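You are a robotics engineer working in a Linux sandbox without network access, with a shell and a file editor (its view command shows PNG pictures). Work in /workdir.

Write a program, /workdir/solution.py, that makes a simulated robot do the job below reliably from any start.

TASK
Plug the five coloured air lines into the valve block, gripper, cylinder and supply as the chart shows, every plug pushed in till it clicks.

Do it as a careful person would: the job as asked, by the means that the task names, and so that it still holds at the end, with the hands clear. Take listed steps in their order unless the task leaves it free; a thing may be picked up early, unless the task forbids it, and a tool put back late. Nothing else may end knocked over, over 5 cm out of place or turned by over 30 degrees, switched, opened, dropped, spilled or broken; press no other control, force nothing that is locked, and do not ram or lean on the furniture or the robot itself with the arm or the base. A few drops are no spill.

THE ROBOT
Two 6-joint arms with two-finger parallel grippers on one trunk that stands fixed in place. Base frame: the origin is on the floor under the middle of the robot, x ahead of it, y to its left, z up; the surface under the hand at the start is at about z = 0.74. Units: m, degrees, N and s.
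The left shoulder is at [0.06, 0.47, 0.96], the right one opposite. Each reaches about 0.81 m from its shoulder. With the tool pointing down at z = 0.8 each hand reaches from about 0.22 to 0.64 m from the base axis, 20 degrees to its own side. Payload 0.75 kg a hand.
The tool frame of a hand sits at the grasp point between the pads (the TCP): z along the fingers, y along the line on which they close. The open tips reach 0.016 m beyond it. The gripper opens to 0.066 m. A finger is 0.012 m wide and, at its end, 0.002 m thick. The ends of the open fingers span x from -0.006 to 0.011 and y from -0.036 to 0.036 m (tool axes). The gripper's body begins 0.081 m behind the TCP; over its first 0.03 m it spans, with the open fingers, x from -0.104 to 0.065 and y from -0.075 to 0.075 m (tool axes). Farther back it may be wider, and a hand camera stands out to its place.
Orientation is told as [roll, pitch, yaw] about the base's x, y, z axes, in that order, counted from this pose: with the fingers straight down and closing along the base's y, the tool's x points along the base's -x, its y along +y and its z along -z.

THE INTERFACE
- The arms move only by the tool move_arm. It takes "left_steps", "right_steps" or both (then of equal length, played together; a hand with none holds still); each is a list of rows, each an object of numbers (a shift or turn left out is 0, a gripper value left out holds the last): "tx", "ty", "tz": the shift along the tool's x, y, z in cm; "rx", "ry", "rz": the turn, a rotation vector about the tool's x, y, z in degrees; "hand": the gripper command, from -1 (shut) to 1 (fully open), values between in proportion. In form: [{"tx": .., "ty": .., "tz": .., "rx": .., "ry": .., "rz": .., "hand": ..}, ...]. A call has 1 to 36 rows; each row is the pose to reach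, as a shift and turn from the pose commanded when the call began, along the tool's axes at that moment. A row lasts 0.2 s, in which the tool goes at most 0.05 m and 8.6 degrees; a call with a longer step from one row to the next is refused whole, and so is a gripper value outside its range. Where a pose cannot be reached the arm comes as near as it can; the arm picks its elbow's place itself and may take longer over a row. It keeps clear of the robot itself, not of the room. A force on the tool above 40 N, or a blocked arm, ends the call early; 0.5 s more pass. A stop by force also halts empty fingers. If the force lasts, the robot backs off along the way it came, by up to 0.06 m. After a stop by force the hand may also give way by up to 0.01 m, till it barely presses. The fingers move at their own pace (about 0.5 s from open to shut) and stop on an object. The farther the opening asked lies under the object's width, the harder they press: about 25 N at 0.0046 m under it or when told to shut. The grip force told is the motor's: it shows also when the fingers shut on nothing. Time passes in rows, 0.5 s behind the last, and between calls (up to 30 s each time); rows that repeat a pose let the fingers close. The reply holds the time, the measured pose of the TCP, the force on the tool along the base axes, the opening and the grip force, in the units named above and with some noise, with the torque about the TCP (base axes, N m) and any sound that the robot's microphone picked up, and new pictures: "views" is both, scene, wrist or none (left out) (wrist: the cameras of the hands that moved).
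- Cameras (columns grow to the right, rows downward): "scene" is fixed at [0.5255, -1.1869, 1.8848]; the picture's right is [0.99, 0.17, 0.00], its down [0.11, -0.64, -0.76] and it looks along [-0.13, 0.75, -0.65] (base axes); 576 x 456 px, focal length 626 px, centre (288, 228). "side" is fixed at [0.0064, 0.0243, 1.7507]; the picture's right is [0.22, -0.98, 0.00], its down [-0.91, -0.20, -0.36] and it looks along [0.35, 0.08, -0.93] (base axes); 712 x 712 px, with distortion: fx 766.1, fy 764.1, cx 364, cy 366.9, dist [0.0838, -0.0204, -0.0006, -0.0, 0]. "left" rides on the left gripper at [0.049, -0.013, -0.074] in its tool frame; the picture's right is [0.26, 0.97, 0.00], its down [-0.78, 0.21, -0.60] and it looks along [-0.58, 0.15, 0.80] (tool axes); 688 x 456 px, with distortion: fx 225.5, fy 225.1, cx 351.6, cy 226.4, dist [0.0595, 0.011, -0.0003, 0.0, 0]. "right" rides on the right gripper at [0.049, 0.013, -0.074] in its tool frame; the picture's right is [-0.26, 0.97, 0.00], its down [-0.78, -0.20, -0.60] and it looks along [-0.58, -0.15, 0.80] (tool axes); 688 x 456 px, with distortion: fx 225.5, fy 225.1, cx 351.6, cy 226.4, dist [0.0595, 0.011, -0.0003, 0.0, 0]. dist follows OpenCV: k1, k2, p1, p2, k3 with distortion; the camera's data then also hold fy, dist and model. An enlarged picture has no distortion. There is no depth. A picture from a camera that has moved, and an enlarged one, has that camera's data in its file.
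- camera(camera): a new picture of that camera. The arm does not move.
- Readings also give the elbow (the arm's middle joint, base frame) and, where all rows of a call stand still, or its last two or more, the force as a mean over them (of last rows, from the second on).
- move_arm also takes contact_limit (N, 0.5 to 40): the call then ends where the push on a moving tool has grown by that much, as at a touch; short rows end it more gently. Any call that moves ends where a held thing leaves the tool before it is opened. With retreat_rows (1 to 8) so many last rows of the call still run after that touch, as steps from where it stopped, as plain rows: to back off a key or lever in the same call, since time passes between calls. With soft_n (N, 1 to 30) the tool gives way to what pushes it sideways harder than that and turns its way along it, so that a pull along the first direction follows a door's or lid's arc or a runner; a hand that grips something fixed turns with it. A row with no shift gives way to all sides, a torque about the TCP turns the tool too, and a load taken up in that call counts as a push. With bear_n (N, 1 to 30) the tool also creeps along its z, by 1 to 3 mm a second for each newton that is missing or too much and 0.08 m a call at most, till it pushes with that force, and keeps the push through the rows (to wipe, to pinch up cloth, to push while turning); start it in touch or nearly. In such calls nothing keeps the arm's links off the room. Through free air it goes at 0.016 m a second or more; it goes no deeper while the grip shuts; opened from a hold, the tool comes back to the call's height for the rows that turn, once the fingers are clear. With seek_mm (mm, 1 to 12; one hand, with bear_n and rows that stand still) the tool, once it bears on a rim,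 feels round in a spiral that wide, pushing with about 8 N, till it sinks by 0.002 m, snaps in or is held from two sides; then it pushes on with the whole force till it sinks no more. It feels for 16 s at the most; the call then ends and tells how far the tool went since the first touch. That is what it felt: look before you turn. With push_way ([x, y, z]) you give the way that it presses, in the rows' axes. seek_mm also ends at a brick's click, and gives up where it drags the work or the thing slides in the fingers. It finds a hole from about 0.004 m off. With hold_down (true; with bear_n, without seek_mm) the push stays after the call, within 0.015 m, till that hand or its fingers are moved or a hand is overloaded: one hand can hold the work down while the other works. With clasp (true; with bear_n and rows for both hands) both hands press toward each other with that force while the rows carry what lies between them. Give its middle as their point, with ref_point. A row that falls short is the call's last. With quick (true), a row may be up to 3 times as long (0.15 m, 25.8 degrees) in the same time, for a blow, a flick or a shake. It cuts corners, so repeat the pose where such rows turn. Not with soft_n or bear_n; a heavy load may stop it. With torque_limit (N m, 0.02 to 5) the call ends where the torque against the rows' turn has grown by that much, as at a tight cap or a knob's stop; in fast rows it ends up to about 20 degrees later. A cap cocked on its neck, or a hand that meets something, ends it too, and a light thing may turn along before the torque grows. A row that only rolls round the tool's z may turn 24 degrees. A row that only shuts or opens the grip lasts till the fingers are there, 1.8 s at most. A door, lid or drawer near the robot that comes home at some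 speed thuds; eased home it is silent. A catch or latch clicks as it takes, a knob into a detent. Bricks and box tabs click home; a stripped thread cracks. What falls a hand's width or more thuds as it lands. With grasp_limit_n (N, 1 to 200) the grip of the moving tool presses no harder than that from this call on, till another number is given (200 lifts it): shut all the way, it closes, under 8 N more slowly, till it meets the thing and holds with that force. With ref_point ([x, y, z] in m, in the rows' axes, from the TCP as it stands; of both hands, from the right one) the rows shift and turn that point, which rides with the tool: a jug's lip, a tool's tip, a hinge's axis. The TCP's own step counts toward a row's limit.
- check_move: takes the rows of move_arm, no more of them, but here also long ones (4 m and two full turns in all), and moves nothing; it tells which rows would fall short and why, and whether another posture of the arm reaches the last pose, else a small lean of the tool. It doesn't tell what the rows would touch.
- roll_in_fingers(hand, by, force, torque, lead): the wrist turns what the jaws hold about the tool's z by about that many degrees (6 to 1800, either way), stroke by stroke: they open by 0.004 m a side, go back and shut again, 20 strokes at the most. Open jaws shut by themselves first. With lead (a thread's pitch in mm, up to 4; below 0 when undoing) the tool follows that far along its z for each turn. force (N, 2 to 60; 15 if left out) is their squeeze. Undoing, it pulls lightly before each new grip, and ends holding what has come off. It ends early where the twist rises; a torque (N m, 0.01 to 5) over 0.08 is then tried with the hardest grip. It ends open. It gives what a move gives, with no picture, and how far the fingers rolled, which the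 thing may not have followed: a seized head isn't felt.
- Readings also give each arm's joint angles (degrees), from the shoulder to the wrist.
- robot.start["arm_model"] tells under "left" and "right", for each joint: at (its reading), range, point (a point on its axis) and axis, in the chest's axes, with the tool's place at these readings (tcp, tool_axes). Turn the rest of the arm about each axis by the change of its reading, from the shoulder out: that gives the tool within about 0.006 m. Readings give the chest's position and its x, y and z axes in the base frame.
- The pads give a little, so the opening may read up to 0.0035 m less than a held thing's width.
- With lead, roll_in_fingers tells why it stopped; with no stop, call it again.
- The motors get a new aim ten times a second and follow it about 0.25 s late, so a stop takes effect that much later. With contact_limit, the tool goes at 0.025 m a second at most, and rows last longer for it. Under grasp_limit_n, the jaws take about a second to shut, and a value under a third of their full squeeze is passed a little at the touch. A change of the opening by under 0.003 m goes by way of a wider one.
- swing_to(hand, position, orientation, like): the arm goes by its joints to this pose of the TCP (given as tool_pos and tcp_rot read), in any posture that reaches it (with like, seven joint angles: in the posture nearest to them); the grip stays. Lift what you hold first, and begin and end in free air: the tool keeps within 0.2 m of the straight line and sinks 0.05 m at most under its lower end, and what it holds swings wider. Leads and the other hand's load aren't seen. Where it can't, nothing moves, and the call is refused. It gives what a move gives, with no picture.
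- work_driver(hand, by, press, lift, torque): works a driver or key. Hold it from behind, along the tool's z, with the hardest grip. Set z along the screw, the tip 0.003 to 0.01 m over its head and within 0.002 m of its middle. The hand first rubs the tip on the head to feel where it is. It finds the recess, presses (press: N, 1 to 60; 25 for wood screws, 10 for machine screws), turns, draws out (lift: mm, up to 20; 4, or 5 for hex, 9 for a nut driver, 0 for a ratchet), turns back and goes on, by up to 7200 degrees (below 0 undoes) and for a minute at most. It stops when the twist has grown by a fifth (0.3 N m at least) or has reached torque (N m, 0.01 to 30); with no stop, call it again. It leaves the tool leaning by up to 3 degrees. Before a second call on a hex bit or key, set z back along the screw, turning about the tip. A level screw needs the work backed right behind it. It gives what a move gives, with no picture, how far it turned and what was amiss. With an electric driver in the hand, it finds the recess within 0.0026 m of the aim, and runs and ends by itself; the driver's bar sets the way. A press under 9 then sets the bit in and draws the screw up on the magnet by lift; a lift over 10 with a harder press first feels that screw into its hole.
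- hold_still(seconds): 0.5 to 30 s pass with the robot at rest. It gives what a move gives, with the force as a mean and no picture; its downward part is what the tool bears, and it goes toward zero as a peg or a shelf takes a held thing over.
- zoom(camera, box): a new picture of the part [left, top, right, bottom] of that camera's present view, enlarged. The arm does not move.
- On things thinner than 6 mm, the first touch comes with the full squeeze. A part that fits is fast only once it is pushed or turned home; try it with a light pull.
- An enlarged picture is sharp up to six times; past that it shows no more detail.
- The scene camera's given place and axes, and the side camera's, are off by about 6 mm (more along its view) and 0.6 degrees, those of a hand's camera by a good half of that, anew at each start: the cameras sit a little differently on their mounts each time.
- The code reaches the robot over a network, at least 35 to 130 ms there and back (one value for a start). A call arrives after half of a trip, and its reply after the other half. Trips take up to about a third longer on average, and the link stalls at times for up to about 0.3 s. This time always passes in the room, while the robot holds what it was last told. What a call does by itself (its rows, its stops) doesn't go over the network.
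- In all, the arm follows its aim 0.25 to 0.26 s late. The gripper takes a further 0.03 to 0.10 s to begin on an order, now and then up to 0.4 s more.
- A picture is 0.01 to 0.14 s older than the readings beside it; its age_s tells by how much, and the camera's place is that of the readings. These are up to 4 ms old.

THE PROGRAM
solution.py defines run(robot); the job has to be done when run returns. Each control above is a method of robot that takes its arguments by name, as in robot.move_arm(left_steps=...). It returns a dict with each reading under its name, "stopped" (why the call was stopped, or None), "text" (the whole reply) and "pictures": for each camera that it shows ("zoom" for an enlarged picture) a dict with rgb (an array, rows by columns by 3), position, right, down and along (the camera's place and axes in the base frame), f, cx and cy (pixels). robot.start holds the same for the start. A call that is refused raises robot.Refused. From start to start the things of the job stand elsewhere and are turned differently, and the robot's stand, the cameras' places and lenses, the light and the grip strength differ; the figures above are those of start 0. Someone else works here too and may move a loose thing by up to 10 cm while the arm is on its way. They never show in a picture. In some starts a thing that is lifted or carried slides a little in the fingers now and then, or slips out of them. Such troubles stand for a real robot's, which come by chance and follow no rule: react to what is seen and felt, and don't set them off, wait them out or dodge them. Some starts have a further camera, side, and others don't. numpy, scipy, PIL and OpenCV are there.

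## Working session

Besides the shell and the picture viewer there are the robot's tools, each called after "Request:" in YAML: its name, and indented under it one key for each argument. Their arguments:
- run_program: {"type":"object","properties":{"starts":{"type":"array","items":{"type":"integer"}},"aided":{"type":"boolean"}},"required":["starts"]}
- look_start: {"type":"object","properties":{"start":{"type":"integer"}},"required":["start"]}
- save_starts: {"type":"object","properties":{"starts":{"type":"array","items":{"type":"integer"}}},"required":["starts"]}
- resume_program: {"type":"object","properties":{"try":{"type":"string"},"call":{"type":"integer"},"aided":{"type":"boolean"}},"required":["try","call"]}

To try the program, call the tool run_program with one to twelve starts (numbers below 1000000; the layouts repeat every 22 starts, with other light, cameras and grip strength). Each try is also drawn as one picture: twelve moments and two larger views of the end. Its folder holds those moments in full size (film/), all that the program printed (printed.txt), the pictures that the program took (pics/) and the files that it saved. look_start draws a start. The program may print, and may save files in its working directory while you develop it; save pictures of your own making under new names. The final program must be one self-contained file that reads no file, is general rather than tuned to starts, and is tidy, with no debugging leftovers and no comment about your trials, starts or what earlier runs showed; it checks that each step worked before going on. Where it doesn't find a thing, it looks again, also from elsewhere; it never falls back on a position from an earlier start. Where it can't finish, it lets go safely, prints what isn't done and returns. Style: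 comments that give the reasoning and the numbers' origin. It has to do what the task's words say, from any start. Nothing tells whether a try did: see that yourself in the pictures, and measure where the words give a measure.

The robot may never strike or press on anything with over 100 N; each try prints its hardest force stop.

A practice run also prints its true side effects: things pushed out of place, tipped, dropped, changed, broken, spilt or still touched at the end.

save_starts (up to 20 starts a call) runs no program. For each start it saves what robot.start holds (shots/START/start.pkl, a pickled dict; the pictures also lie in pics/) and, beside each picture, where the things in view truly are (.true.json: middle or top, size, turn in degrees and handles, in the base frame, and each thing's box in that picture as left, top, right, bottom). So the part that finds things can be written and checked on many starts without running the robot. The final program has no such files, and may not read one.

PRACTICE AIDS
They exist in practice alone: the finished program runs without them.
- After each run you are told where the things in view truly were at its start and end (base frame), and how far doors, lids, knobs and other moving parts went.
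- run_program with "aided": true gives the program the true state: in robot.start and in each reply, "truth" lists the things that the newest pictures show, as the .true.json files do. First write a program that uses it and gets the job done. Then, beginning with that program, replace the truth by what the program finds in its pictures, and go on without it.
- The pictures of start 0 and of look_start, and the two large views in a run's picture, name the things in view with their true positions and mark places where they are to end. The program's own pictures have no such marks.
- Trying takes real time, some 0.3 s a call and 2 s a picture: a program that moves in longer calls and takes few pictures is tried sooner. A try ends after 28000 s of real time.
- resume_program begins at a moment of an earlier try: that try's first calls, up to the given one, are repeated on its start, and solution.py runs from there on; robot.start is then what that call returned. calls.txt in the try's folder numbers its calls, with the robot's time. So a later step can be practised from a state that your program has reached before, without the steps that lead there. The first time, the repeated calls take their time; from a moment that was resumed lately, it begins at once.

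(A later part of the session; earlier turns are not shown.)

View /workdir/v/a.png

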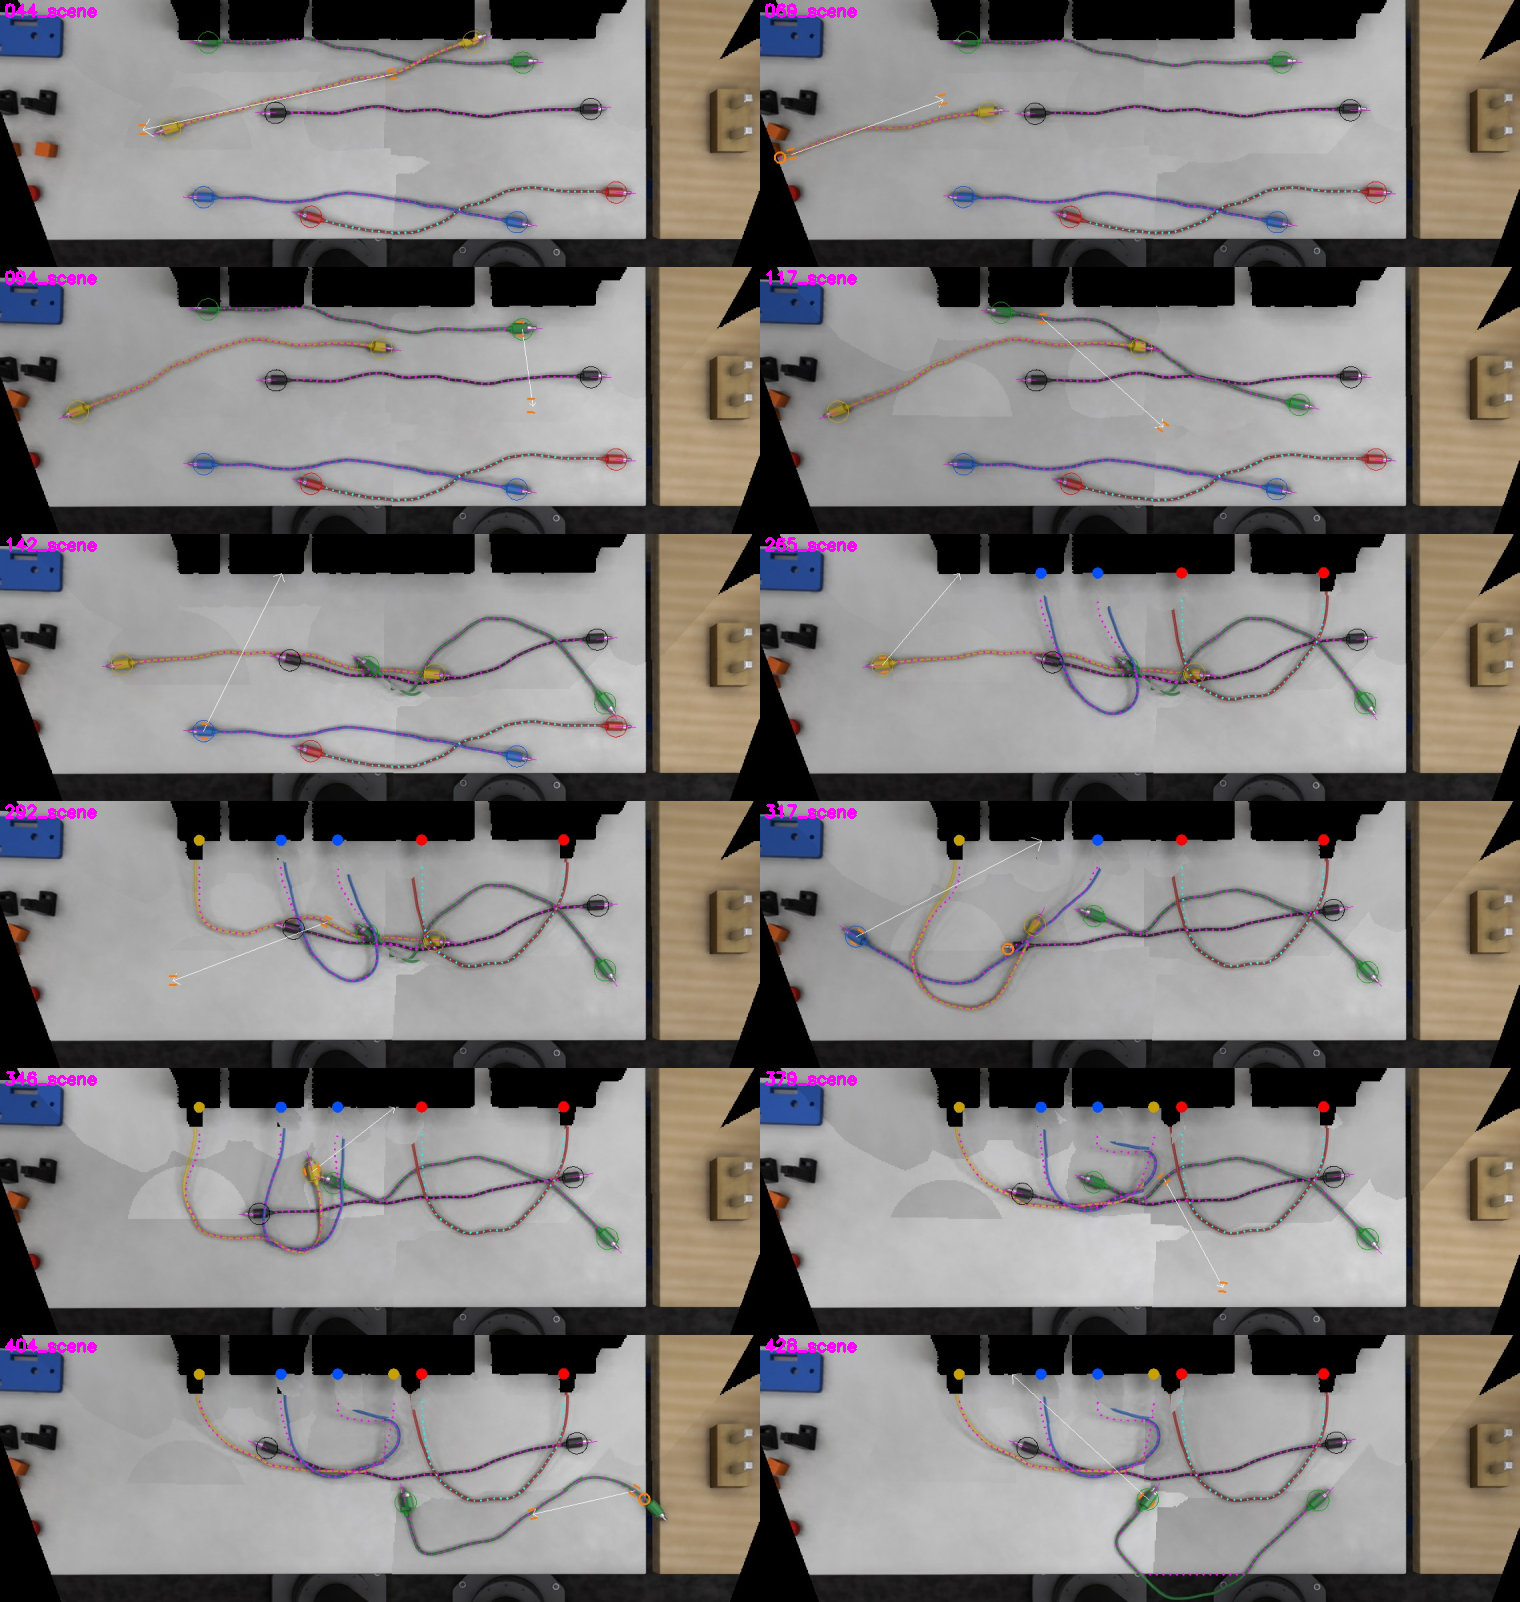

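```bash
cd /workdir; wc -l src/*.py; cat src/60_plan.py
```

```text
   14 src/00_head.py
   12 src/05_job.py
   83 src/10_arm.py
  114 src/20_view.py
  244 src/25_hand.py
   87 src/30_ports.py
   53 src/35_calibrate.py
   73 src/40_plugs.py
   64 src/45_room.py
  190 src/50_scene.py
   83 src/55_survey.py
  297 src/60_plan.py
  214 src/70_work.py
   74 src/80_run.py
 1602 total

HOVER = 0.045       # how far over a grasp the hand takes a last look
LET_GO = 0.024      # the opening that frees a plug
SEATED = -0.0135    # a seated plug's middle, from the mouth: its nipple is 9 mm deep
STAND_OFF = np.array([-0.075, 0, 0.028])    # from the mouth to where a plug is carried, over the other hoses
NOTHING = np.zeros((0, 4))    # as clutter


class Grasp:
    """A way to take a lying plug, by a point so far along its axis, or else a hose."""

    def __init__(self, arm, state, tilt, lean, width, along=0.0, hose=False):
        self.arm, self.state, self.hose = arm, state, hose
        self.tilt, self.lean, self.width, self.along = tilt, lean, width, along

    def depth(self):
        """How far the tips go past the axis: till the shut fingers' lowest corner meets the table.
        For a hose they bear on it."""
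        floor, half = (-0.001, 0.003) if self.hose else (0, 0.008)
        up = np.abs(attitude(0, self.tilt, self.lean)[2])
        return min((self.state[2] - TABLE - floor - 0.0013 - up[:2] @ [0.0078, half]) / up[2], 0.006)

    def pose(self, state=None):
        state = self.state if state is None else state
        R = attitude(state[3], self.tilt, self.lean)
        return state[:3] + self.along * plug_axes(state)[:, 0] + self.depth() * R[:, 2] - R @ TIP, R

    def hold(self):
        p, R = self.pose()
        return Hold(self.arm, np.array([*(self.state[:3] - p) @ R @ DOWN, 0, self.tilt, 0]))

    def reachable(self, state=None):
        p, R = self.pose(state)
        return self.arm.reaches(p, R) and self.arm.reaches(p - HOVER * R[:, 2], R)

    def clearance(self, room, state=None):
        p, R = self.pose(state)
        return min(room.clearance(self.arm, p - back * R[:, 2], R, self.width) for back in (0, 0.02, HOVER))

    def gap(self, balls):
        """How far these balls are from the wedge that the open fingers take up and close over."""
        p, R = self.pose()
        x, y, z = ((balls[:, :3] - p) @ R - TIP).T
        up = np.maximum(-z, 0)
        outside = np.maximum(np.maximum(x - 0.17 * up, -x - 0.37 * up) - 0.005, np.abs(y) - self.width / 2 - 0.0012 - 0.5 * up)
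        return (np.maximum(outside, z) - balls[:, 3]).min(initial=1)

    def strain(self):
        """The cost of an awkward posture."""
        return ramp(self.arm.chain.stretch(*self.pose()), 0.93, 0.985) + (self.lean / 0.35) ** 2


class Hold:
    """How a plug sits in a hand: its state in the axes that the hand has at attitude(0)."""

    def __init__(self, arm, state):
        self.arm, self.state, self.view = arm, state, None

    def pose(self, middle, yaw, lean):
        """The tool's pose that holds the plug level there."""
        axes = rz(yaw) @ rx(lean) @ plug_axes(self.state * [1, 1, 1, 1, 1, 0]).T
        return middle - axes @ self.state[:3], axes @ DOWN

    def parts(self, tool, state, parts=(BODY, SLEEVE)):
        return [tool[0] + part @ (tool[1] @ DOWN).T for part in plug_parts(state, parts)]


def lean_at_port(room, hold, port):
    """The cost and the lean with which a hand can best push a held plug into a port, or None."""
    arm, row, options = hold.arm, room.row, []
    for lean in np.radians([0, 8, -8, 16, -16, 24, -24, 32, -32, 40, -40]):
        p, R = hold.pose(row.mouth(port) + SEATED * row.axes[:, 0], row.yaw, lean)
        if arm.reaches(p, R) and arm.reaches(p + STAND_OFF, R) and arm.reaches(p - HOVER * R[:, 2], R):
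            clearance = min(room.clearance(arm, p - back * R[:, 2], R, width) for back, width in ((0, 0.013), (0, LET_GO), (0.02, LET_GO)))
            if clearance > 0.002:
                options.append((abs(lean) + ramp(arm.chain.stretch(p, R), 0.93, 0.985) + ramp(clearance, 0.006, 0.002), lean))
    return min(options, default=None)


def trailed(plug, start, goals, length):
    """Where a plug ends up when its hose is drawn, by a point so far behind it, straight to each goal."""
    plugs = np.tile(plug, (len(goals), 1))
    for t in np.linspace(0, 1, 30):
        leash = plugs - (start + t * (goals - start))
        plugs -= leash * np.maximum(1 - length / np.linalg.norm(leash, axis=1, keepdims=True).clip(1e-6), 0)
    return plugs


class Planner:
    """Chooses the next move for a scene: an end, a grasp, and a port or a place to lay it."""

    def __init__(self, scene, arms, failures, moves):
        self.scene, self.room, self.arms = scene, scene.room, arms
        self.failures, self.moves = failures, moves    # (colour, place) of failed grasps; moves made per colour
        self.loose = sorted((end for ends in scene.ends.values() for end in ends if not end.port),
                            key=lambda end: (not end.overhangs, self.back(end.place)))
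        self.port_costs = {}

    def choose(self):
        """A line is finished before the next is begun, as each new loop covers more of the table.
        For the same reason those nearest the units go first, unless others lie in their way.

        Before that, ends are fetched into the open that could only get worse off: one that hangs
        over the edge would run off the table and take other lines with it, and one that is too
        near the units to be taken would be walled in by the plugs in their ports."""
        move = self.first_shift(end for end in self.loose if end.overhangs or self.cramped(end) and not self.direct(end, NOTHING))
        if move:
            return move
        lines = []
        for colour in dict.fromkeys(end.colour for end in self.loose):
            ends = [end for end in self.loose if end.colour == colour]
            ways = sorted(((self.direct(end, self.scene.clutter(LINES, end)), end) for end in ends),
                          key=lambda way: way[0][0] + 10 * self.slack(way[1]) - 3 * self.cramped(way[1]) if way[0] else math.inf)
            cost = sum(way[0] if way and not self.pinned(end) else 8 if self.direct(end, NOTHING) else 2 for way, end in ways)
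            cost += 30 * min(self.back(end.tail) for end in ends) - 25 * (len(ends) == 1)
            cost += 4 * sum(self.cramped(end, LINES[colour]) for end in self.loose if end not in ends)
            cost -= 20 * ramp(min(self.scene.inland[self.scene.cell(end.tail)] for end in ends), 0.025, 0.015)    # about to fall
            lines.append((cost + 10 * sum(colour == failed for failed, _ in self.failures), ways))
        for _, ways in sorted(lines, key=lambda line: line[0]):
            way, end = ways[0]
            if way:
                port = self.port_for(end)
                first = [other for other in self.loose
                         if (self.pinned(end) if other is end else self.cramped(other, PORTS if other is end.other else [port]))]
                return self.first_shift(first) or (end, way[1], port)
            move = self.first_shift((end for _, end in ways), math.inf)
            if move:
                return move
        return None

    def first_shift(self, ends, patience=6):
        """A move that shifts one of these ends, unless its line has had so many moves already."""
        for end in ends:
            shift = self.moves[end.colour] < patience and self.shift(end)
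            if shift:
                return end, *shift
        return None

    def back(self, points):
        """How far these points are before the mouths."""
        return (self.room.row.origin[:2] - points[..., :2]) @ self.room.row.axes[:2, 0]

    def cramped(self, end, ports=PORTS):
        """Whether a plug in one of these ports would leave the fingers no room round a loose one."""
        return self.back(end.place) < 0.075 and any(abs(self.room.row.mouth(port)[1] - end.place[1]) < 0.055 for port in ports)

    def pinned(self, end):
        """How far behind a plug's middle the last hose crosses over that lifting it would hook, or 0.
        Within 50 mm it would ride up on the fingers; a loop far from both ports would be drawn taut."""
        if end.state is None:
            return 0
        behind = np.arange(0.001, 0.2, 0.002)
        track = np.column_stack([np.interp(behind, np.append(0, 0.024 + 0.005 * np.arange(len(end.hose))), axis)
                                 for axis in np.vstack([end.state[:3], end.hose]).T])
        far = sum(np.linalg.norm(track - self.room.row.mouth(port), axis=1) for port in LINES[end.colour]) > 0.63
        hooked = [self.scene.lies_over(colour, end.colour, track) & ((behind < 0.06) | far & bool(self.room.seated.intersection(ports)))
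                  for colour, ports in LINES.items() if colour != end.colour]
        return behind[np.any(hooked, 0)].max(initial=0)

    def port_for(self, end):
        """The free port of its line; of two, the left plug gets the left one, so the hose makes no loop."""
        free = [port for port in LINES[end.colour] if port != end.other.port]
        return free[0] if end.tail[1] > end.other.tail[1] else free[-1]

    def slack(self, end):
        """How much nearer to the other end a plug gets in its port. Drawn, that end just trails,
        but a hose that is pushed shoves it anywhere, so the plug that makes less slack goes first."""
        span = lambda point: np.linalg.norm(point[:2] - end.other.tail)
        return max(span(end.tail) - span(self.room.row.mouth(self.port_for(end))), 0)

    def port_cost(self, grasp, port):
        """What it costs to take a plug so held into a port; infinite if that can't be done."""
        key = grasp.arm, grasp.tilt, grasp.along, port
        if key not in self.port_costs:
            hold = Grasp(grasp.arm, grasp.state, grasp.tilt, 0, 0.022, grasp.along).hold()
            self.port_costs[key] = (lean_at_port(self.room, hold, port) or [math.inf])[0]
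        return self.port_costs[key]

    def failed_at(self, colour, point):
        return sum(colour == failed and np.linalg.norm(place[:2] - point[:2]) < 0.015 for failed, place in self.failures)

    def plug_grasps(self, end, clutter):
        """The ways to get the fingers round a lying plug and nothing else, each with its cost."""
        if end.state is None or self.failed_at(end.colour, end.state) >= 2:
            return
        clutter = clutter[np.linalg.norm(clutter[:, :2] - end.state[:2], axis=1) < 0.07]
        for arm, tilt, lean in itertools.product(self.arms, np.radians([20, 12, 28, 36]), np.radians([0, 10, -10, 20, -20, 28, -28])):
            plain = Grasp(arm, end.state, tilt, lean, 0.022, -0.003)
            if plain.reachable():
                cost = plain.strain() + ((tilt - 0.35) / 0.28) ** 2
                for width, along in itertools.product((0.022, 0.018), (-0.003, -0.007, 0.001)):
                    grasp = Grasp(arm, end.state, tilt, lean, width, along)
                    gap = grasp.gap(clutter)
                    if gap > -0.001 and grasp.depth() > (0.0015 if along < -0.005 else -0.0015):
                        yield cost + 0.8 * (width < 0.02) + 120 * abs(along + 0.003) + 4 * ramp(gap, 0.004, -0.001), grasp

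    def hose_grasps(self, end, k):
        """Likewise for the k-th point of an end's hose."""
        point, toward = end.hose[k], end.hose[k - 2] - end.hose[k + 2]
        if point[2] > HOSE_Z + 0.001 or self.failed_at(end.colour, point):
            return
        clutter = self.scene.clutter(LINES)
        own = np.linalg.norm(clutter[:, None, :3] - end.hose[max(k - 6, 0):k + 7], axis=2).min(1) < 1e-6
        clutter = clutter[~own & (np.linalg.norm(clutter[:, :2] - point[:2], axis=1) < 0.07)]
        for arm, flip, tilt, lean in itertools.product(self.arms, (0, math.pi), np.radians([5, 20]), np.radians([0, 12, -12, 22, -22])):
            grasp = Grasp(arm, np.array([*point, math.atan2(toward[1], toward[0]) + flip, 0, 0]), tilt, lean, 0.014, hose=True)
            gap = grasp.gap(clutter)
            if gap > 0.001 and grasp.reachable():
                yield grasp.strain() + 2 * tilt + 3 * ramp(gap, 0.007, 0.001), grasp

    def cheapest(self, options):
        """Of (cost, grasp) pairs the cheapest that keeps clear of the units, or None."""
        best = None
        for cost, grasp in sorted(options, key=lambda option: option[0]):
            if cost >= (best[0] if best else math.inf):
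                break
            clearance = grasp.clearance(self.room)
            cost += 3 * ramp(clearance, 0.008, 0.002)
            if clearance > 0.002 and not (best and cost >= best[0]):
                best = cost, grasp
        return best

    def direct(self, end, clutter):
        """The cost and the grasp that best take a plug from where it lies into its port, or None."""
        port = self.port_for(end)
        return self.cheapest((cost + self.port_cost(grasp, port), grasp) for cost, grasp in self.plug_grasps(end, clutter))

    def handy(self, state, port):
        """Whether a plug that lay free there could be taken to the port with ease."""
        grasps = [Grasp(arm, state, tilt, 0, 0.022, -0.003) for arm in self.arms for tilt in np.radians([20, 28, 36])]
        return any(self.port_cost(grasp, port) < math.inf and grasp.reachable() and grasp.arm.chain.stretch(*grasp.pose()) < 0.95
                   for grasp in grasps)

    def shift(self, end):
        """How to bring a plug that is hemmed in, hidden or out of reach into the open: a grasp on
        it or, if need be, on its hose, and the state in which that is to be laid down."""
        handles, clutter, pinned = [], self.scene.clutter(LINES, end), self.pinned(end)
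        for arm in self.arms:
            best = self.cheapest(option for option in self.plug_grasps(end, clutter) if option[1].arm is arm)
            handles += [(*best, 0.0)] if best else []
        for k in range(4, len(end.hose) - 4, 3):
            options = list(self.hose_grasps(end, k))
            for arm in self.arms:
                best = self.cheapest(option for option in options if option[1].arm is arm)
                handles += [(best[0] + 2 + 0.1 * k, best[1], 0.024 + 0.005 * k)] if best else []
        # A pinned plug is drawn out backward from under the other hose. Failing that, it may as well go to its port.
        beyond, best = [handle for handle in handles if handle[2] > pinned], None
        if pinned and (beyond or self.direct(end, clutter)):
            handles = beyond
        for cost, grasp, length in sorted(handles, key=lambda handle: handle[0]):
            if best and cost > best[0]:
                break
            goal = self.goal_for(end, grasp, length)
            if goal and not (best and cost + goal[0] > best[0]):
                best = cost + goal[0], grasp, goal[1]
        return best and best[1:]

    def goal_for(self, end, grasp, length):
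        """The cost and the state to which best to move a grasp that is so far behind the plug's middle."""
        scene, start = self.scene, grasp.state[:2]
        goals = self.room.row.world(np.array(list(itertools.product(np.arange(-0.27, -0.07, 0.015), np.arange(-0.62, 0.09, 0.015), [0]))))[:, :2]
        middle, tether = end.place, HOSE - length - end.missing
        if end.overhangs:    # as if the table went on
            middle, length = middle + (end.missing + 0.024) * unit(middle - end.hose[10, :2]), length + end.missing
        balls = np.vstack([scene.clutter(set(LINES) - {end.colour})[:, :3], [*end.other.tail, HOSE_Z]])
        others = cKDTree(balls[:, :2])
        direction = lambda way: np.arctan2(way[..., 1], way[..., 0])
        if grasp.hose:
            plugs = trailed(middle, start, goals, length)
            yaws = direction(plugs - goals)
            turns = wrap(yaws - direction(middle - start))
            # Dragged over another hose it would hook that, and a raised one would catch on the fingers.
            apart, nearest = others.query(start + np.linspace(0.1, 1, 25)[:, None, None] * (goals - start))
            costs = np.abs(turns) + ((apart < 0.008) * (3 + 12 * ramp(balls[nearest, 2] - HOSE_Z, 0.005, 0.02))).max(0)
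            if self.pinned(end):
                costs += 100 * np.maximum(self.pinned(end) + 0.04 - np.linalg.norm(plugs - middle, axis=1), 0)
        else:
            # Laid down pointing away from its other end, it won't be swung about by its hose.
            turns = np.repeat(np.radians([0, 40, -40, 80, -80]), len(goals))
            plugs = goals = np.tile(goals, (5, 1))
            yaws = grasp.state[3] + turns
            costs = np.abs(wrap(yaws - direction(goals - end.other.tail)))
        space, back = others.query(plugs)[0], self.back(plugs)
        inland = np.minimum(scene.inland[scene.cell(plugs)], scene.inland[scene.cell(goals)])
        costs += 8 * ramp(space, 0.04, 0.012) + 5 * ramp(back, 0.09, 0.025) + 2 * ramp(inland, 0.09, 0.025)
        costs += 8 * np.linalg.norm(goals - start, axis=1)
        fine = (space > 0.012) & (np.linalg.norm(plugs - middle, axis=1) > 0.025) & (others.query(goals)[0] > 0.012)
        fine &= (back > min(self.back(middle) + 0.015, 0.08)) & (inland > 0.025)
        if end.other.port:
            fine &= np.linalg.norm(goals - end.other.tail, axis=1) < tether - 0.03
        for k in np.flatnonzero(fine)[np.argsort(costs[fine])]:
            goal = np.array([*goals[k], grasp.state[2], grasp.state[3] + turns[k], 0, 0])
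            if (grasp.reachable(goal) and self.handy(np.array([*plugs[k], LYING_Z, yaws[k], 0, 0]), self.port_for(end))
                    and abs(grasp.arm.joints_for(*grasp.pose(goal))[5] - grasp.arm.joints_for(*grasp.pose())[5]) < math.pi
                    and grasp.clearance(self.room, goal) > 0.005):
                return costs[k], goal
        return None
```

```bash
cd /workdir; cat src/80_run.py src/05_job.py src/00_head.py
```

```text
def make_move(planner, end, grasp, goal):
    """Take a plug or hose to its goal. If that fails, it is laid down for a new grasp."""
    room, arm = planner.room, grasp.arm
    take(room, end.colour, grasp)
    try:
        if isinstance(goal, str):
            plug_in(room, end.colour, grasp, goal)
        else:
            height = 0.02 if grasp.hose else 0.045    # a hose is kept low, so that its plug trails
            arm.back_off(height)
            lay_down(room, grasp, goal, height)
    except Failed:
        if arm.width > 0.01:
            p, R = arm.pose()
            arm.slide(p + [-0.02, 0, 0], R, may_stop=True)
            arm.slide(p + [-0.04, 0, 0.03], R, may_stop=True)
            spot = planner.goal_for(end, grasp, 0)
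            lay_down(room, grasp, spot[1] if spot else grasp.state, 0.045)
        raise


def withdraw(arm):
    """Let go of whatever is in the fingers, and draw them up till they are well over all hoses."""
    if arm.width < 0.015:
        arm.relax()
        arm.grip(0.02)
    p, R = arm.pose()
    if p[2] < TABLE + 0.09:
        arm.back_off((TABLE + 0.1 - p[2]) / -R[2, 2], may_stop=True)


def connect(arms, room):
    """Look at the table, make one move and look again, till all ten plugs are in and home."""
    failures, moves, blanks = [], collections.Counter(), 0
    for _ in range(50):
        try:
            # Where the pictures leave nothing to do, look again from a little to each side.
            scene = Scene(survey(arms, room, (0, 0.07, -0.07)[blanks]), room)
            room.seated = {end.port for ends in scene.ends.values() for end in ends if end.port}
            if len(room.seated) == len(PORTS):
                for port in PORTS:
                    check_seat(room, arms, port)
                if len(room.seated) == len(PORTS):
                    return
                continue
            planner = Planner(scene, arms, failures, moves)
            move = planner.choose()
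            blanks = 0 if move else blanks + 1
            if blanks == 3:
                print("Giving up, as no way is left to take the remaining plugs.")
                return
            if move:
                moves[move[0].colour] += 1
                failures.append((move[0].colour, move[1].state))
                make_move(planner, *move)
                failures.pop()
        except Failed as why:
            print(f"Trying again, as {why}.")
        withdraw(room.working)


def run(robot):
    arms, room = [Arm(robot, side) for side in ("left", "right")], Room()
    try:
        calibrate(arms, room)
        connect(arms, room)
        room.make_way(None)
    except (Failed, robot.Refused) as why:
        print(f"Giving up, as {why}.")
        if room.working:
            withdraw(room.working)
    missing = [f"{colour} in {port}" for colour, ports in LINES.items() for port in ports if port not in room.seated]
    print("Not done: " + ", ".join(missing) + "." if missing else "All ten plugs have clicked in and are seen to be home.")

# The ports in the order in which they stand, and in which the chart draws them, from left to
# right, each with its distance (m) along the row from the first; measured on the units.
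PORTS = {"AIR": 0.0, "OPEN": 0.0786, "CLOSE": 0.1226, "A": 0.2076, "B": 0.2496, "P": 0.2916,
         "C": 0.3336, "D": 0.3756, "PUSH": 0.4866, "PULL": 0.5466}
ALONG = np.array(list(PORTS.values()))
# The chart's five lines.
LINES = {"yellow": ("AIR", "P"), "green": ("OPEN", "B"), "blue": ("CLOSE", "A"),
         "red": ("C", "PULL"), "black": ("D", "PUSH")}
TABLE = 0.740
PORT_Z = TABLE + 0.040
LYING_Z = TABLE + 0.007     # a plug is 14 mm across its flats
import collections
import copy
import functools
import itertools
import math

import cv2
import numpy as np
from scipy import ndimage, sparse
from scipy.optimize import least_squares
from scipy.sparse.csgraph import dijkstra
from scipy.spatial import cKDTree
from scipy.spatial.transform import Rotation
```

```bash
cd /workdir; cat src/70_work.py src/55_survey.py
```

```text
CARRY = np.array([0, 0, 0.06])    # over the hoses that stand out of the ports


def look_at_plug(arm, colour, state):
    """From just above, where the plug lies that is expected about here."""
    sight = sight_of(arm.look(HOVER_BOX), colour)
    rough, likeness = plug_near(*sight[:2], state, 0.014, state[3] + np.radians([-20, -10, 0, 10, 20]))
    # The likeness is vague along the plug, so the outline is fitted from several places there.
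    starts = [rough + [*along * plug_axes(rough)[:, 0], 0, 0, 0] for along in (0, -0.004, 0.004)]
    exact, share = max((fit_outline([sight], plug_parts, start, np.array([0.002, 0.002, 0.001, 0.1, 0.05, 0.1]),
                                    (0.003, 0.002, 0.0015, 0.001, 0.001)) for start in starts), key=lambda fit: fit[1])
    if likeness < (0.5 if share > 0.4 else 0.8):    # the corner of some larger part reaches 0.75
        raise Failed(f"the {colour} plug is not where it was seen")
    return exact if share > 0.4 else rough


def look_at_hose(arm, colour, state):
    """Likewise for a piece of hose: the 20 mm strip that has its colour, with none beside it."""
    view = arm.look(HOVER_BOX)
    image = coloured(view, colour)
    strip = np.array([[[x, y, 0] for x in np.linspace(-0.01, 0.01, 9)] for y in (-0.0012, 0.0012, -0.0042, 0.0042)])
    states = [np.array([*state[:3] + side * plug_axes(state)[:, 1], state[3] + twist, 0, 0])
              for side in np.arange(-0.008, 0.0081, 0.0005) for twist in np.radians([-18, -12, -6, 0, 6, 12, 18])]
    pixels = view.project(np.array([near[:3] + strip @ plug_axes(near).T for near in states]))
    likeness = sample(image * view.seen, pixels).mean(2) @ [0.5, 0.5, -0.3, -0.3]
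    if likeness.max() < 0.5:
        raise Failed(f"the {colour} hose is not where it was seen")
    return np.mean([near for near, like in zip(states, likeness) if like > likeness.max() - 0.03], 0)


def look_at_hold(hold, colour):
    """Measure how the plug sits in the fingers: by its flats or by its edges. The pads keep it
    centred and straight, so it can only slide and pitch; if it plainly has, the fit is begun anew."""
    view = hold.view = hold.arm.look(GRIP_BOX)
    sights = [sight_of(view, colour)]
    fit = lambda start: fit_outline(sights, lambda state: hold.parts(view.tool, state), start,
                                    np.array([0.0015, 0.0004, 0.0015, 0.015, 0.07, 0.1]), (0.004, 0.003, 0.002, 0.001, 0.001, 0.001))
    best = lambda changes: max((fit(hold.state + change) for change in changes), key=lambda result: result[1])
    state, share = best([0, 0, 0, 0, 0, roll] for roll in (0, math.pi / 8))
    if share < 0.6:
        other = fit(best([x, 0, z, 0, pitch, 0] for x in (0, 0.005, -0.005) for z in (0, 0.003, -0.003) for pitch in (0, 0.3, -0.3))[0])
        if other[1] > share + 0.1:
            state, share = other
    if share < 0.4:
        raise Failed(f"the {colour} plug does not show in the fingers as it should")
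    hold.state = state


def look_at_port(room, hold, colour, port):
    """With the plug held before it, where the mouth is; None if it doesn't show."""
    look_at_hold(hold, colour)
    view, mouth = hold.view, room.row.mouth(port)
    seen = view.seen * uncovered(view, hold.parts(view.tool, hold.state, (BODY, *STEEL)))
    pixel, fit = port_near(view, brass(view.rgb), mouth, 0.007, seen)
    if fit < 0.6:
        return None
    # The picture tells a ray. Along it, the port's height is known better than its distance.
    ray, trust = view.rays(pixel), np.array([1 / 0.002, 0, 1 / 0.001]) ** 2
    return view.place + ray * (ray * trust @ (mouth - view.place)) / (ray * trust @ ray)


def viewpoints(room, hold, port, lean):
    """Places for the plug's middle from which the port shows between the fingers, the best first."""
    row, view = room.row, hold.view
    rim = row.mouth(port) + np.column_stack([np.zeros(24), np.vstack([circle(BORE, 12), circle(0.007, 12)])])
    seen = view.seen * uncovered(view, hold.parts(view.tool, hold.state, (BODY, *STEEL)))
    places = []
    for back, side in itertools.product((0.012, 0.016, 0.021), np.arange(-0.008, 0.0081, 0.002)):
        middle = row.mouth(port) + row.axes @ rx(lean) @ [-NOSE - back, side, 0]
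        p, R = hold.pose(middle, row.yaw, lean)
        shown = sample(seen, view.project(view.tool[0] + (rim - p) @ R @ view.tool[1].T)).mean()
        places.append((shown - 5 * back - 10 * abs(side), middle))
    return [middle for _, middle in sorted(places, key=lambda place: -place[0])]


def take(room, colour, grasp):
    """Look once more from just above, go down and close the fingers."""
    arm = grasp.arm
    p, R = grasp.pose()
    room.make_way(arm)
    arm.grip(LET_GO)
    room.travel(arm, p - HOVER * R[:, 2], R)
    grasp.state = (look_at_hose if grasp.hose else look_at_plug)(arm, colour, grasp.state)
    p, R = grasp.pose()
    arm.settle(p - 0.016 * R[:, 2], R, [0.002, 0.002, 0.004], width=grasp.width)
    arm.settle(p, R, [0.002, 0.002, 0.0012], step=0.008)
    stopped = arm.grip(0)
    # The pads give up to 2 mm on the 14 mm plug and up to 3.5 mm on the 5 mm hose.
    if stopped or abs(arm.width - (0.0033 if grasp.hose else 0.0133)) > 0.0022:
        arm.grip(grasp.width)
        raise Failed(f"the fingers did not close on the {colour} {'hose' if grasp.hose else 'plug'} alone")
    if grasp.hose:
        arm.grip(0, 3)    # held this lightly, a hose that snags slips out before it pulls a plug (10 N)


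def lay_down(room, grasp, state, height=0.03):
    """Carry what is held to where it is to lie, and let go 2 mm over the table."""
    arm = grasp.arm
    p, R = grasp.pose(state)
    room.travel(arm, p + [0, 0, height], R)
    arm.slide(p + [0, 0, 0.002], R, step=0.012, may_stop=True)
    arm.grip(grasp.width)


def push_home(arm, p, R, way):
    """From just before the pose with the nipple at the mouth, push in with a rising force till
    it clicks. Friction lets the joints follow unevenly, so the aim is moved against any drift."""
    depth = lambda: (arm.pose()[0] - p) @ way
    drift = lambda: arm.pose()[0] - p - depth() * way
    aim, arm.clicked = p.copy(), False
    for approaches_left in (2, 1, 0):
        arm.follow([arm.joints_for(aim + ahead * way, R) for ahead in (-0.001, 0.002)])
        if np.linalg.norm(drift()) < 0.0014 or depth() > 0.0012 or not approaches_left:
            break
        aim -= 0.4 * drift()
        arm.slide(aim - 0.005 * way, R)
    lead = arm.aim - arm.joints_for(aim + 0.002 * way, R)
    for ahead, force in ((5, 6), (8, 12), (9, 16), (10, 20), (11, 24), (11, 27), (11, 29)):
        aim = p + np.clip(aim - p - 0.6 * drift(), -0.0025, 0.0025)    # a drift that lasts is the bore's own place
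        joints = arm.joints_for(aim + ahead / 1000 * way, R)
        stopped = arm.command([joints + lead + arm.give(joints, force * way)])
        if arm.clicked or stopped or force > 10 and depth() < 0.002:    # the last: on the rim
            break
    arm.relax()
    return arm.clicked


def plug_in(room, colour, grasp, port):
    """Lift a plug that has been taken, carry it to its port and push it in till it clicks."""
    arm, row, hold = grasp.arm, room.row, grasp.hold()
    way = row.axes[:, 0]
    p, R = arm.pose()
    hold.state[[0, 2]] = ((grasp.state[:3] - p) @ R @ DOWN)[[0, 2]]
    arm.slide(p - CARRY[2] * R[:, 2], R, step=0.015)
    look_at_hold(hold, colour)

    def best_lean():
        best = lean_at_port(room, hold, port)
        if best is None:
            raise Failed(f"the {colour} plug sits in the fingers so that it can't reach {port}")
        return best[1]

    room.travel(arm, *hold.pose(row.mouth(port) + STAND_OFF, row.yaw, best_lean()))
    # The port's distance from the camera is the least certain, so that is what further attempts
    # vary. To take it as too near does less harm: the plug then comes high, and sags as it goes in.
    for attempt, nearer in enumerate((0.0012, 0.0032, -0.0008, 0.005)):
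        lean, before = best_lean(), hold.state
        arm.slide(*hold.pose(viewpoints(room, hold, port, lean)[2 * attempt], row.yaw, lean))
        mouth = look_at_port(room, hold, colour, port)
        if mouth is None or abs(hold.state[4] - before[4]) > 0.1:
            continue
        p, R = hold.pose(mouth + nearer * unit(hold.view.place - mouth) - NOSE * way, row.yaw, lean)
        arm.settle(p - 0.004 * way, R, [0.002, 0.0012, 0.0015])
        if push_home(arm, p, R, way):
            room.seated.add(port)
            arm.grip(LET_GO)
            return
        arm.slide(p - 0.014 * way, R, step=0.008)
    raise Failed(f"the {colour} plug did not click into {port}")


def look_at_seat(room, arm, colour, port):
    """From just above, a seated plug's state and how far it stands out; None if it doesn't show.
    The port is measured in the same picture, so the camera's own error cancels."""
    row, view = room.row, arm.look(HOVER_BOX)
    way, mouth, sights = row.axes[:, 0], row.mouth(port), [sight_of(view, colour)]
    starts = [[*mouth + (SEATED - out) * way, row.yaw, 0, roll] for out in (0, 0.004, 0.008) for roll in (0, math.pi / 8)]
    state, share = max((fit_outline(sights, plug_parts, start, np.array([0.003, 0.002, 0.0001, 0.03, 0.03, 0.1]),
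                                    (0.003, 0.002, 0.0015, 0.001, 0.001)) for start in starts), key=lambda fit: fit[1])
    if share < 0.3:
        return None
    pixel, fit = port_near(view, brass(view.rgb), mouth, 0.004, view.seen * uncovered(view, plug_parts(state, (BODY, STEEL[0]))))
    return state, ((view.on_level(pixel, PORT_Z) if fit > 0.6 else mouth) - state[:3]) @ way + SEATED


def seat_grasp(room, arms, port):
    """The best way to take a plug that is in its port."""
    row, options, room = room.row, [], copy.copy(room)
    room.seated = room.seated - {port}    # that plug itself is no obstacle
    state = np.array([*row.mouth(port) + SEATED * row.axes[:, 0], row.yaw, 0, 0])
    for arm, tilt in itertools.product(arms, np.radians([20, 28, 36])):
        best = lean_at_port(room, Grasp(arm, state, tilt, 0, LET_GO, -0.003).hold(), port)
        if best:
            options.append((best[0] + tilt + 0.2 * (arm is not room.working), Grasp(arm, state, tilt, best[1], LET_GO, -0.003)))
    if not options:
        raise Failed(f"no hand reaches {port}")
    return min(options, key=lambda option: option[0])[1]


def check_seat(room, arms, port):
    """Look closely at a plug that has clicked, and press it home again if a hose has tugged it back."""
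    colour = next(colour for colour in LINES if port in LINES[colour])
    grasp, way = seat_grasp(room, arms, port), room.row.axes[:, 0]
    arm = grasp.arm
    for presses_left in (2, 1, 0):
        p, R = grasp.pose()
        room.travel(arm, p - HOVER * R[:, 2], R, LET_GO)
        seen = look_at_seat(room, arm, colour, port)
        if seen is None or seen[1] < 0.0013 or not presses_left:
            break
        p, R = grasp.pose(seen[0])
        arm.settle(p - 0.016 * R[:, 2], R, [0.002, 0.002, 0.004])
        arm.settle(p, R, [0.002, 0.0012, 0.002], step=0.008)
        arm.grip(0)
        lead, joints = arm.aim - arm.joints, arm.joints_for(arm.pose()[0] + seen[1] * way, R)
        for force in (12, 20, 26):
            if arm.command([joints + lead + arm.give(joints, force * way)]):
                break
        arm.relax()
        arm.grip(LET_GO)
        arm.back_off(HOVER)
    if seen is None or seen[1] > 0.003:    # the latch lets go at 3 mm
        room.seated.remove(port)

# Parts of a hand camera's picture (as for the left hand).
WIDE_BOX = [121, 0, 581, 215]       # all that the open fingers leave free
TABLE_BOX = [161, 0, 541, 215]
HOVER_BOX = [261, 80, 441, 210]     # round what lies 45 mm beyond the fingertips
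GRIP_BOX = [258, 140, 450, 266]     # a held plug, and the port between the fingers


def find_row(arm):
    """Look for the ports from well above: the picture, and the row as it shows there."""
    for x, y, tilt in ((0.32, 0.14, 36), (0.27, 0.14, 40), (0.33, 0.24, 32), (0.33, 0.06, 32), (0.36, 0.16, 42), (0.25, 0.28, 40)):
        arm.swing(np.array([x, y * arm.own, 1.04]), attitude(-arm.own * math.radians(15), math.radians(tilt)), width=OPEN)
        view = arm.look(WIDE_BOX)
        points = view.on_level(find_bores(view), PORT_Z)
        names = name_bores(points)
        if len(names) >= 7:    # with fewer, another part of the row may fit as well
            points = points[list(names.values())]
            return view, names, Row(points[:, 0].mean(), (points[:, 1] + ALONG[list(names)]).mean(), 0)
    raise Failed("the row of ports was not found")


def calibration_poses(arm, row, view):
    """Poses near the table that show three ports or more, each as unlike those before as can be."""
    view, random, poses = copy.copy(view), np.random.default_rng(0), []
    for back, y, z, yaw, tilt, lean in random.uniform([0.07, -0.05, 0.87, -95, 0, -30], [0.24, 0.42, 0.98, 95, 40, 30], (1500, 6)):
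        p, R = np.array([row.origin[0] - back, y * arm.own, z]), attitude(*np.radians([yaw, tilt, lean]))
        if arm.reaches(p, R) and arm.chain.stretch(p, R) < 0.96:
            view.place, view.axes = arm.camera(arm.joints_for(p, R))
            pixels, rays = view.project(row.mouths), row.mouths - view.place
            plain = view.holds(pixels, 40) & (sample(view.seen, pixels + [0, 25]) > 0.9)
            if (plain & (unit(rays)[:, 0] > 0.45) & (np.linalg.norm(rays, axis=1) < 0.36)).sum() >= 3:
                poses.append((p, R))
    joints = np.array([arm.joints_for(*pose) for pose in poses]) * [1, 2, 2, 1, 1, 1]
    apart = np.linalg.norm(joints - joints.mean(0), axis=1)
    for _ in poses:
        k = apart.argmax()
        apart = np.minimum(apart, np.linalg.norm(joints - joints[k], axis=1))
        yield poses[k]


def calibrate(arms, room):
    """Find the row of ports, and from it how far each hand truly is from its readings.

    The readings are some degrees off, which is centimetres at arm's length. The ports are a known
    pattern at a known height, so pictures of them from many postures tell those errors."""
    sightings = {}
    for arm in arms:
        arm.swing(*arm.rest, width=OPEN)
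    for arm in arms:
        room.make_way(arm)
        first, names, row = find_row(arm)
        sightings[arm] = [(first, list(names), find_bores(first)[list(names.values())])]
        room.row, miss = adjust(room.row or row, sightings)
        views, poses = [first], calibration_poses(arm, room.row, first)
        for count in (7, 4, 4):
            for pose in sorted(itertools.islice(poses, count), key=lambda pose: -arm.joints_for(*pose)[5]):
                room.travel(arm, *pose)
                view = arm.look(WIDE_BOX)
                views.append(view)
                bores = find_bores(view)
                apart = np.linalg.norm(room.row.mouths[:, None] - view.on_level(bores, PORT_Z), axis=2)
                ports = np.flatnonzero(apart.min(1, initial=1) < 0.018)    # under half their least spacing
                if len(ports):
                    sightings[arm].append((view, ports, bores[apart[ports].argmin(1)]))
                    room.row, miss = adjust(room.row, sightings)
            fingers = find_fingers(arm, views)
            room.row, miss = adjust(room.row, sightings)
            if len(sightings[arm]) >= 7 and miss < 0.0007 and fingers > 0.6:
                break


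def survey(arms, room, shift=0.0):
    """Each hand looks down on its half of the table: up to the units, then at the near edge."""
    views = []
    for arm in sorted(arms, key=lambda arm: arm is not room.working):
        for back, tilt in ((0.14, 12), (0.17, -10)):
            p = room.row.world(np.array([-back, shift - ALONG[-1] / 2 + 0.2 * arm.own, 0.35]))
            R = attitude(-arm.own * math.radians(15), math.radians(tilt))    # the camera is turned so on the hand
            while arm.chain.stretch(p, R) > 0.97:
                p += 0.01 * unit(arm.chain.shoulder - p)
            room.travel(arm, p, R, OPEN)
            views.append(arm.look(TABLE_BOX))
    return views
```

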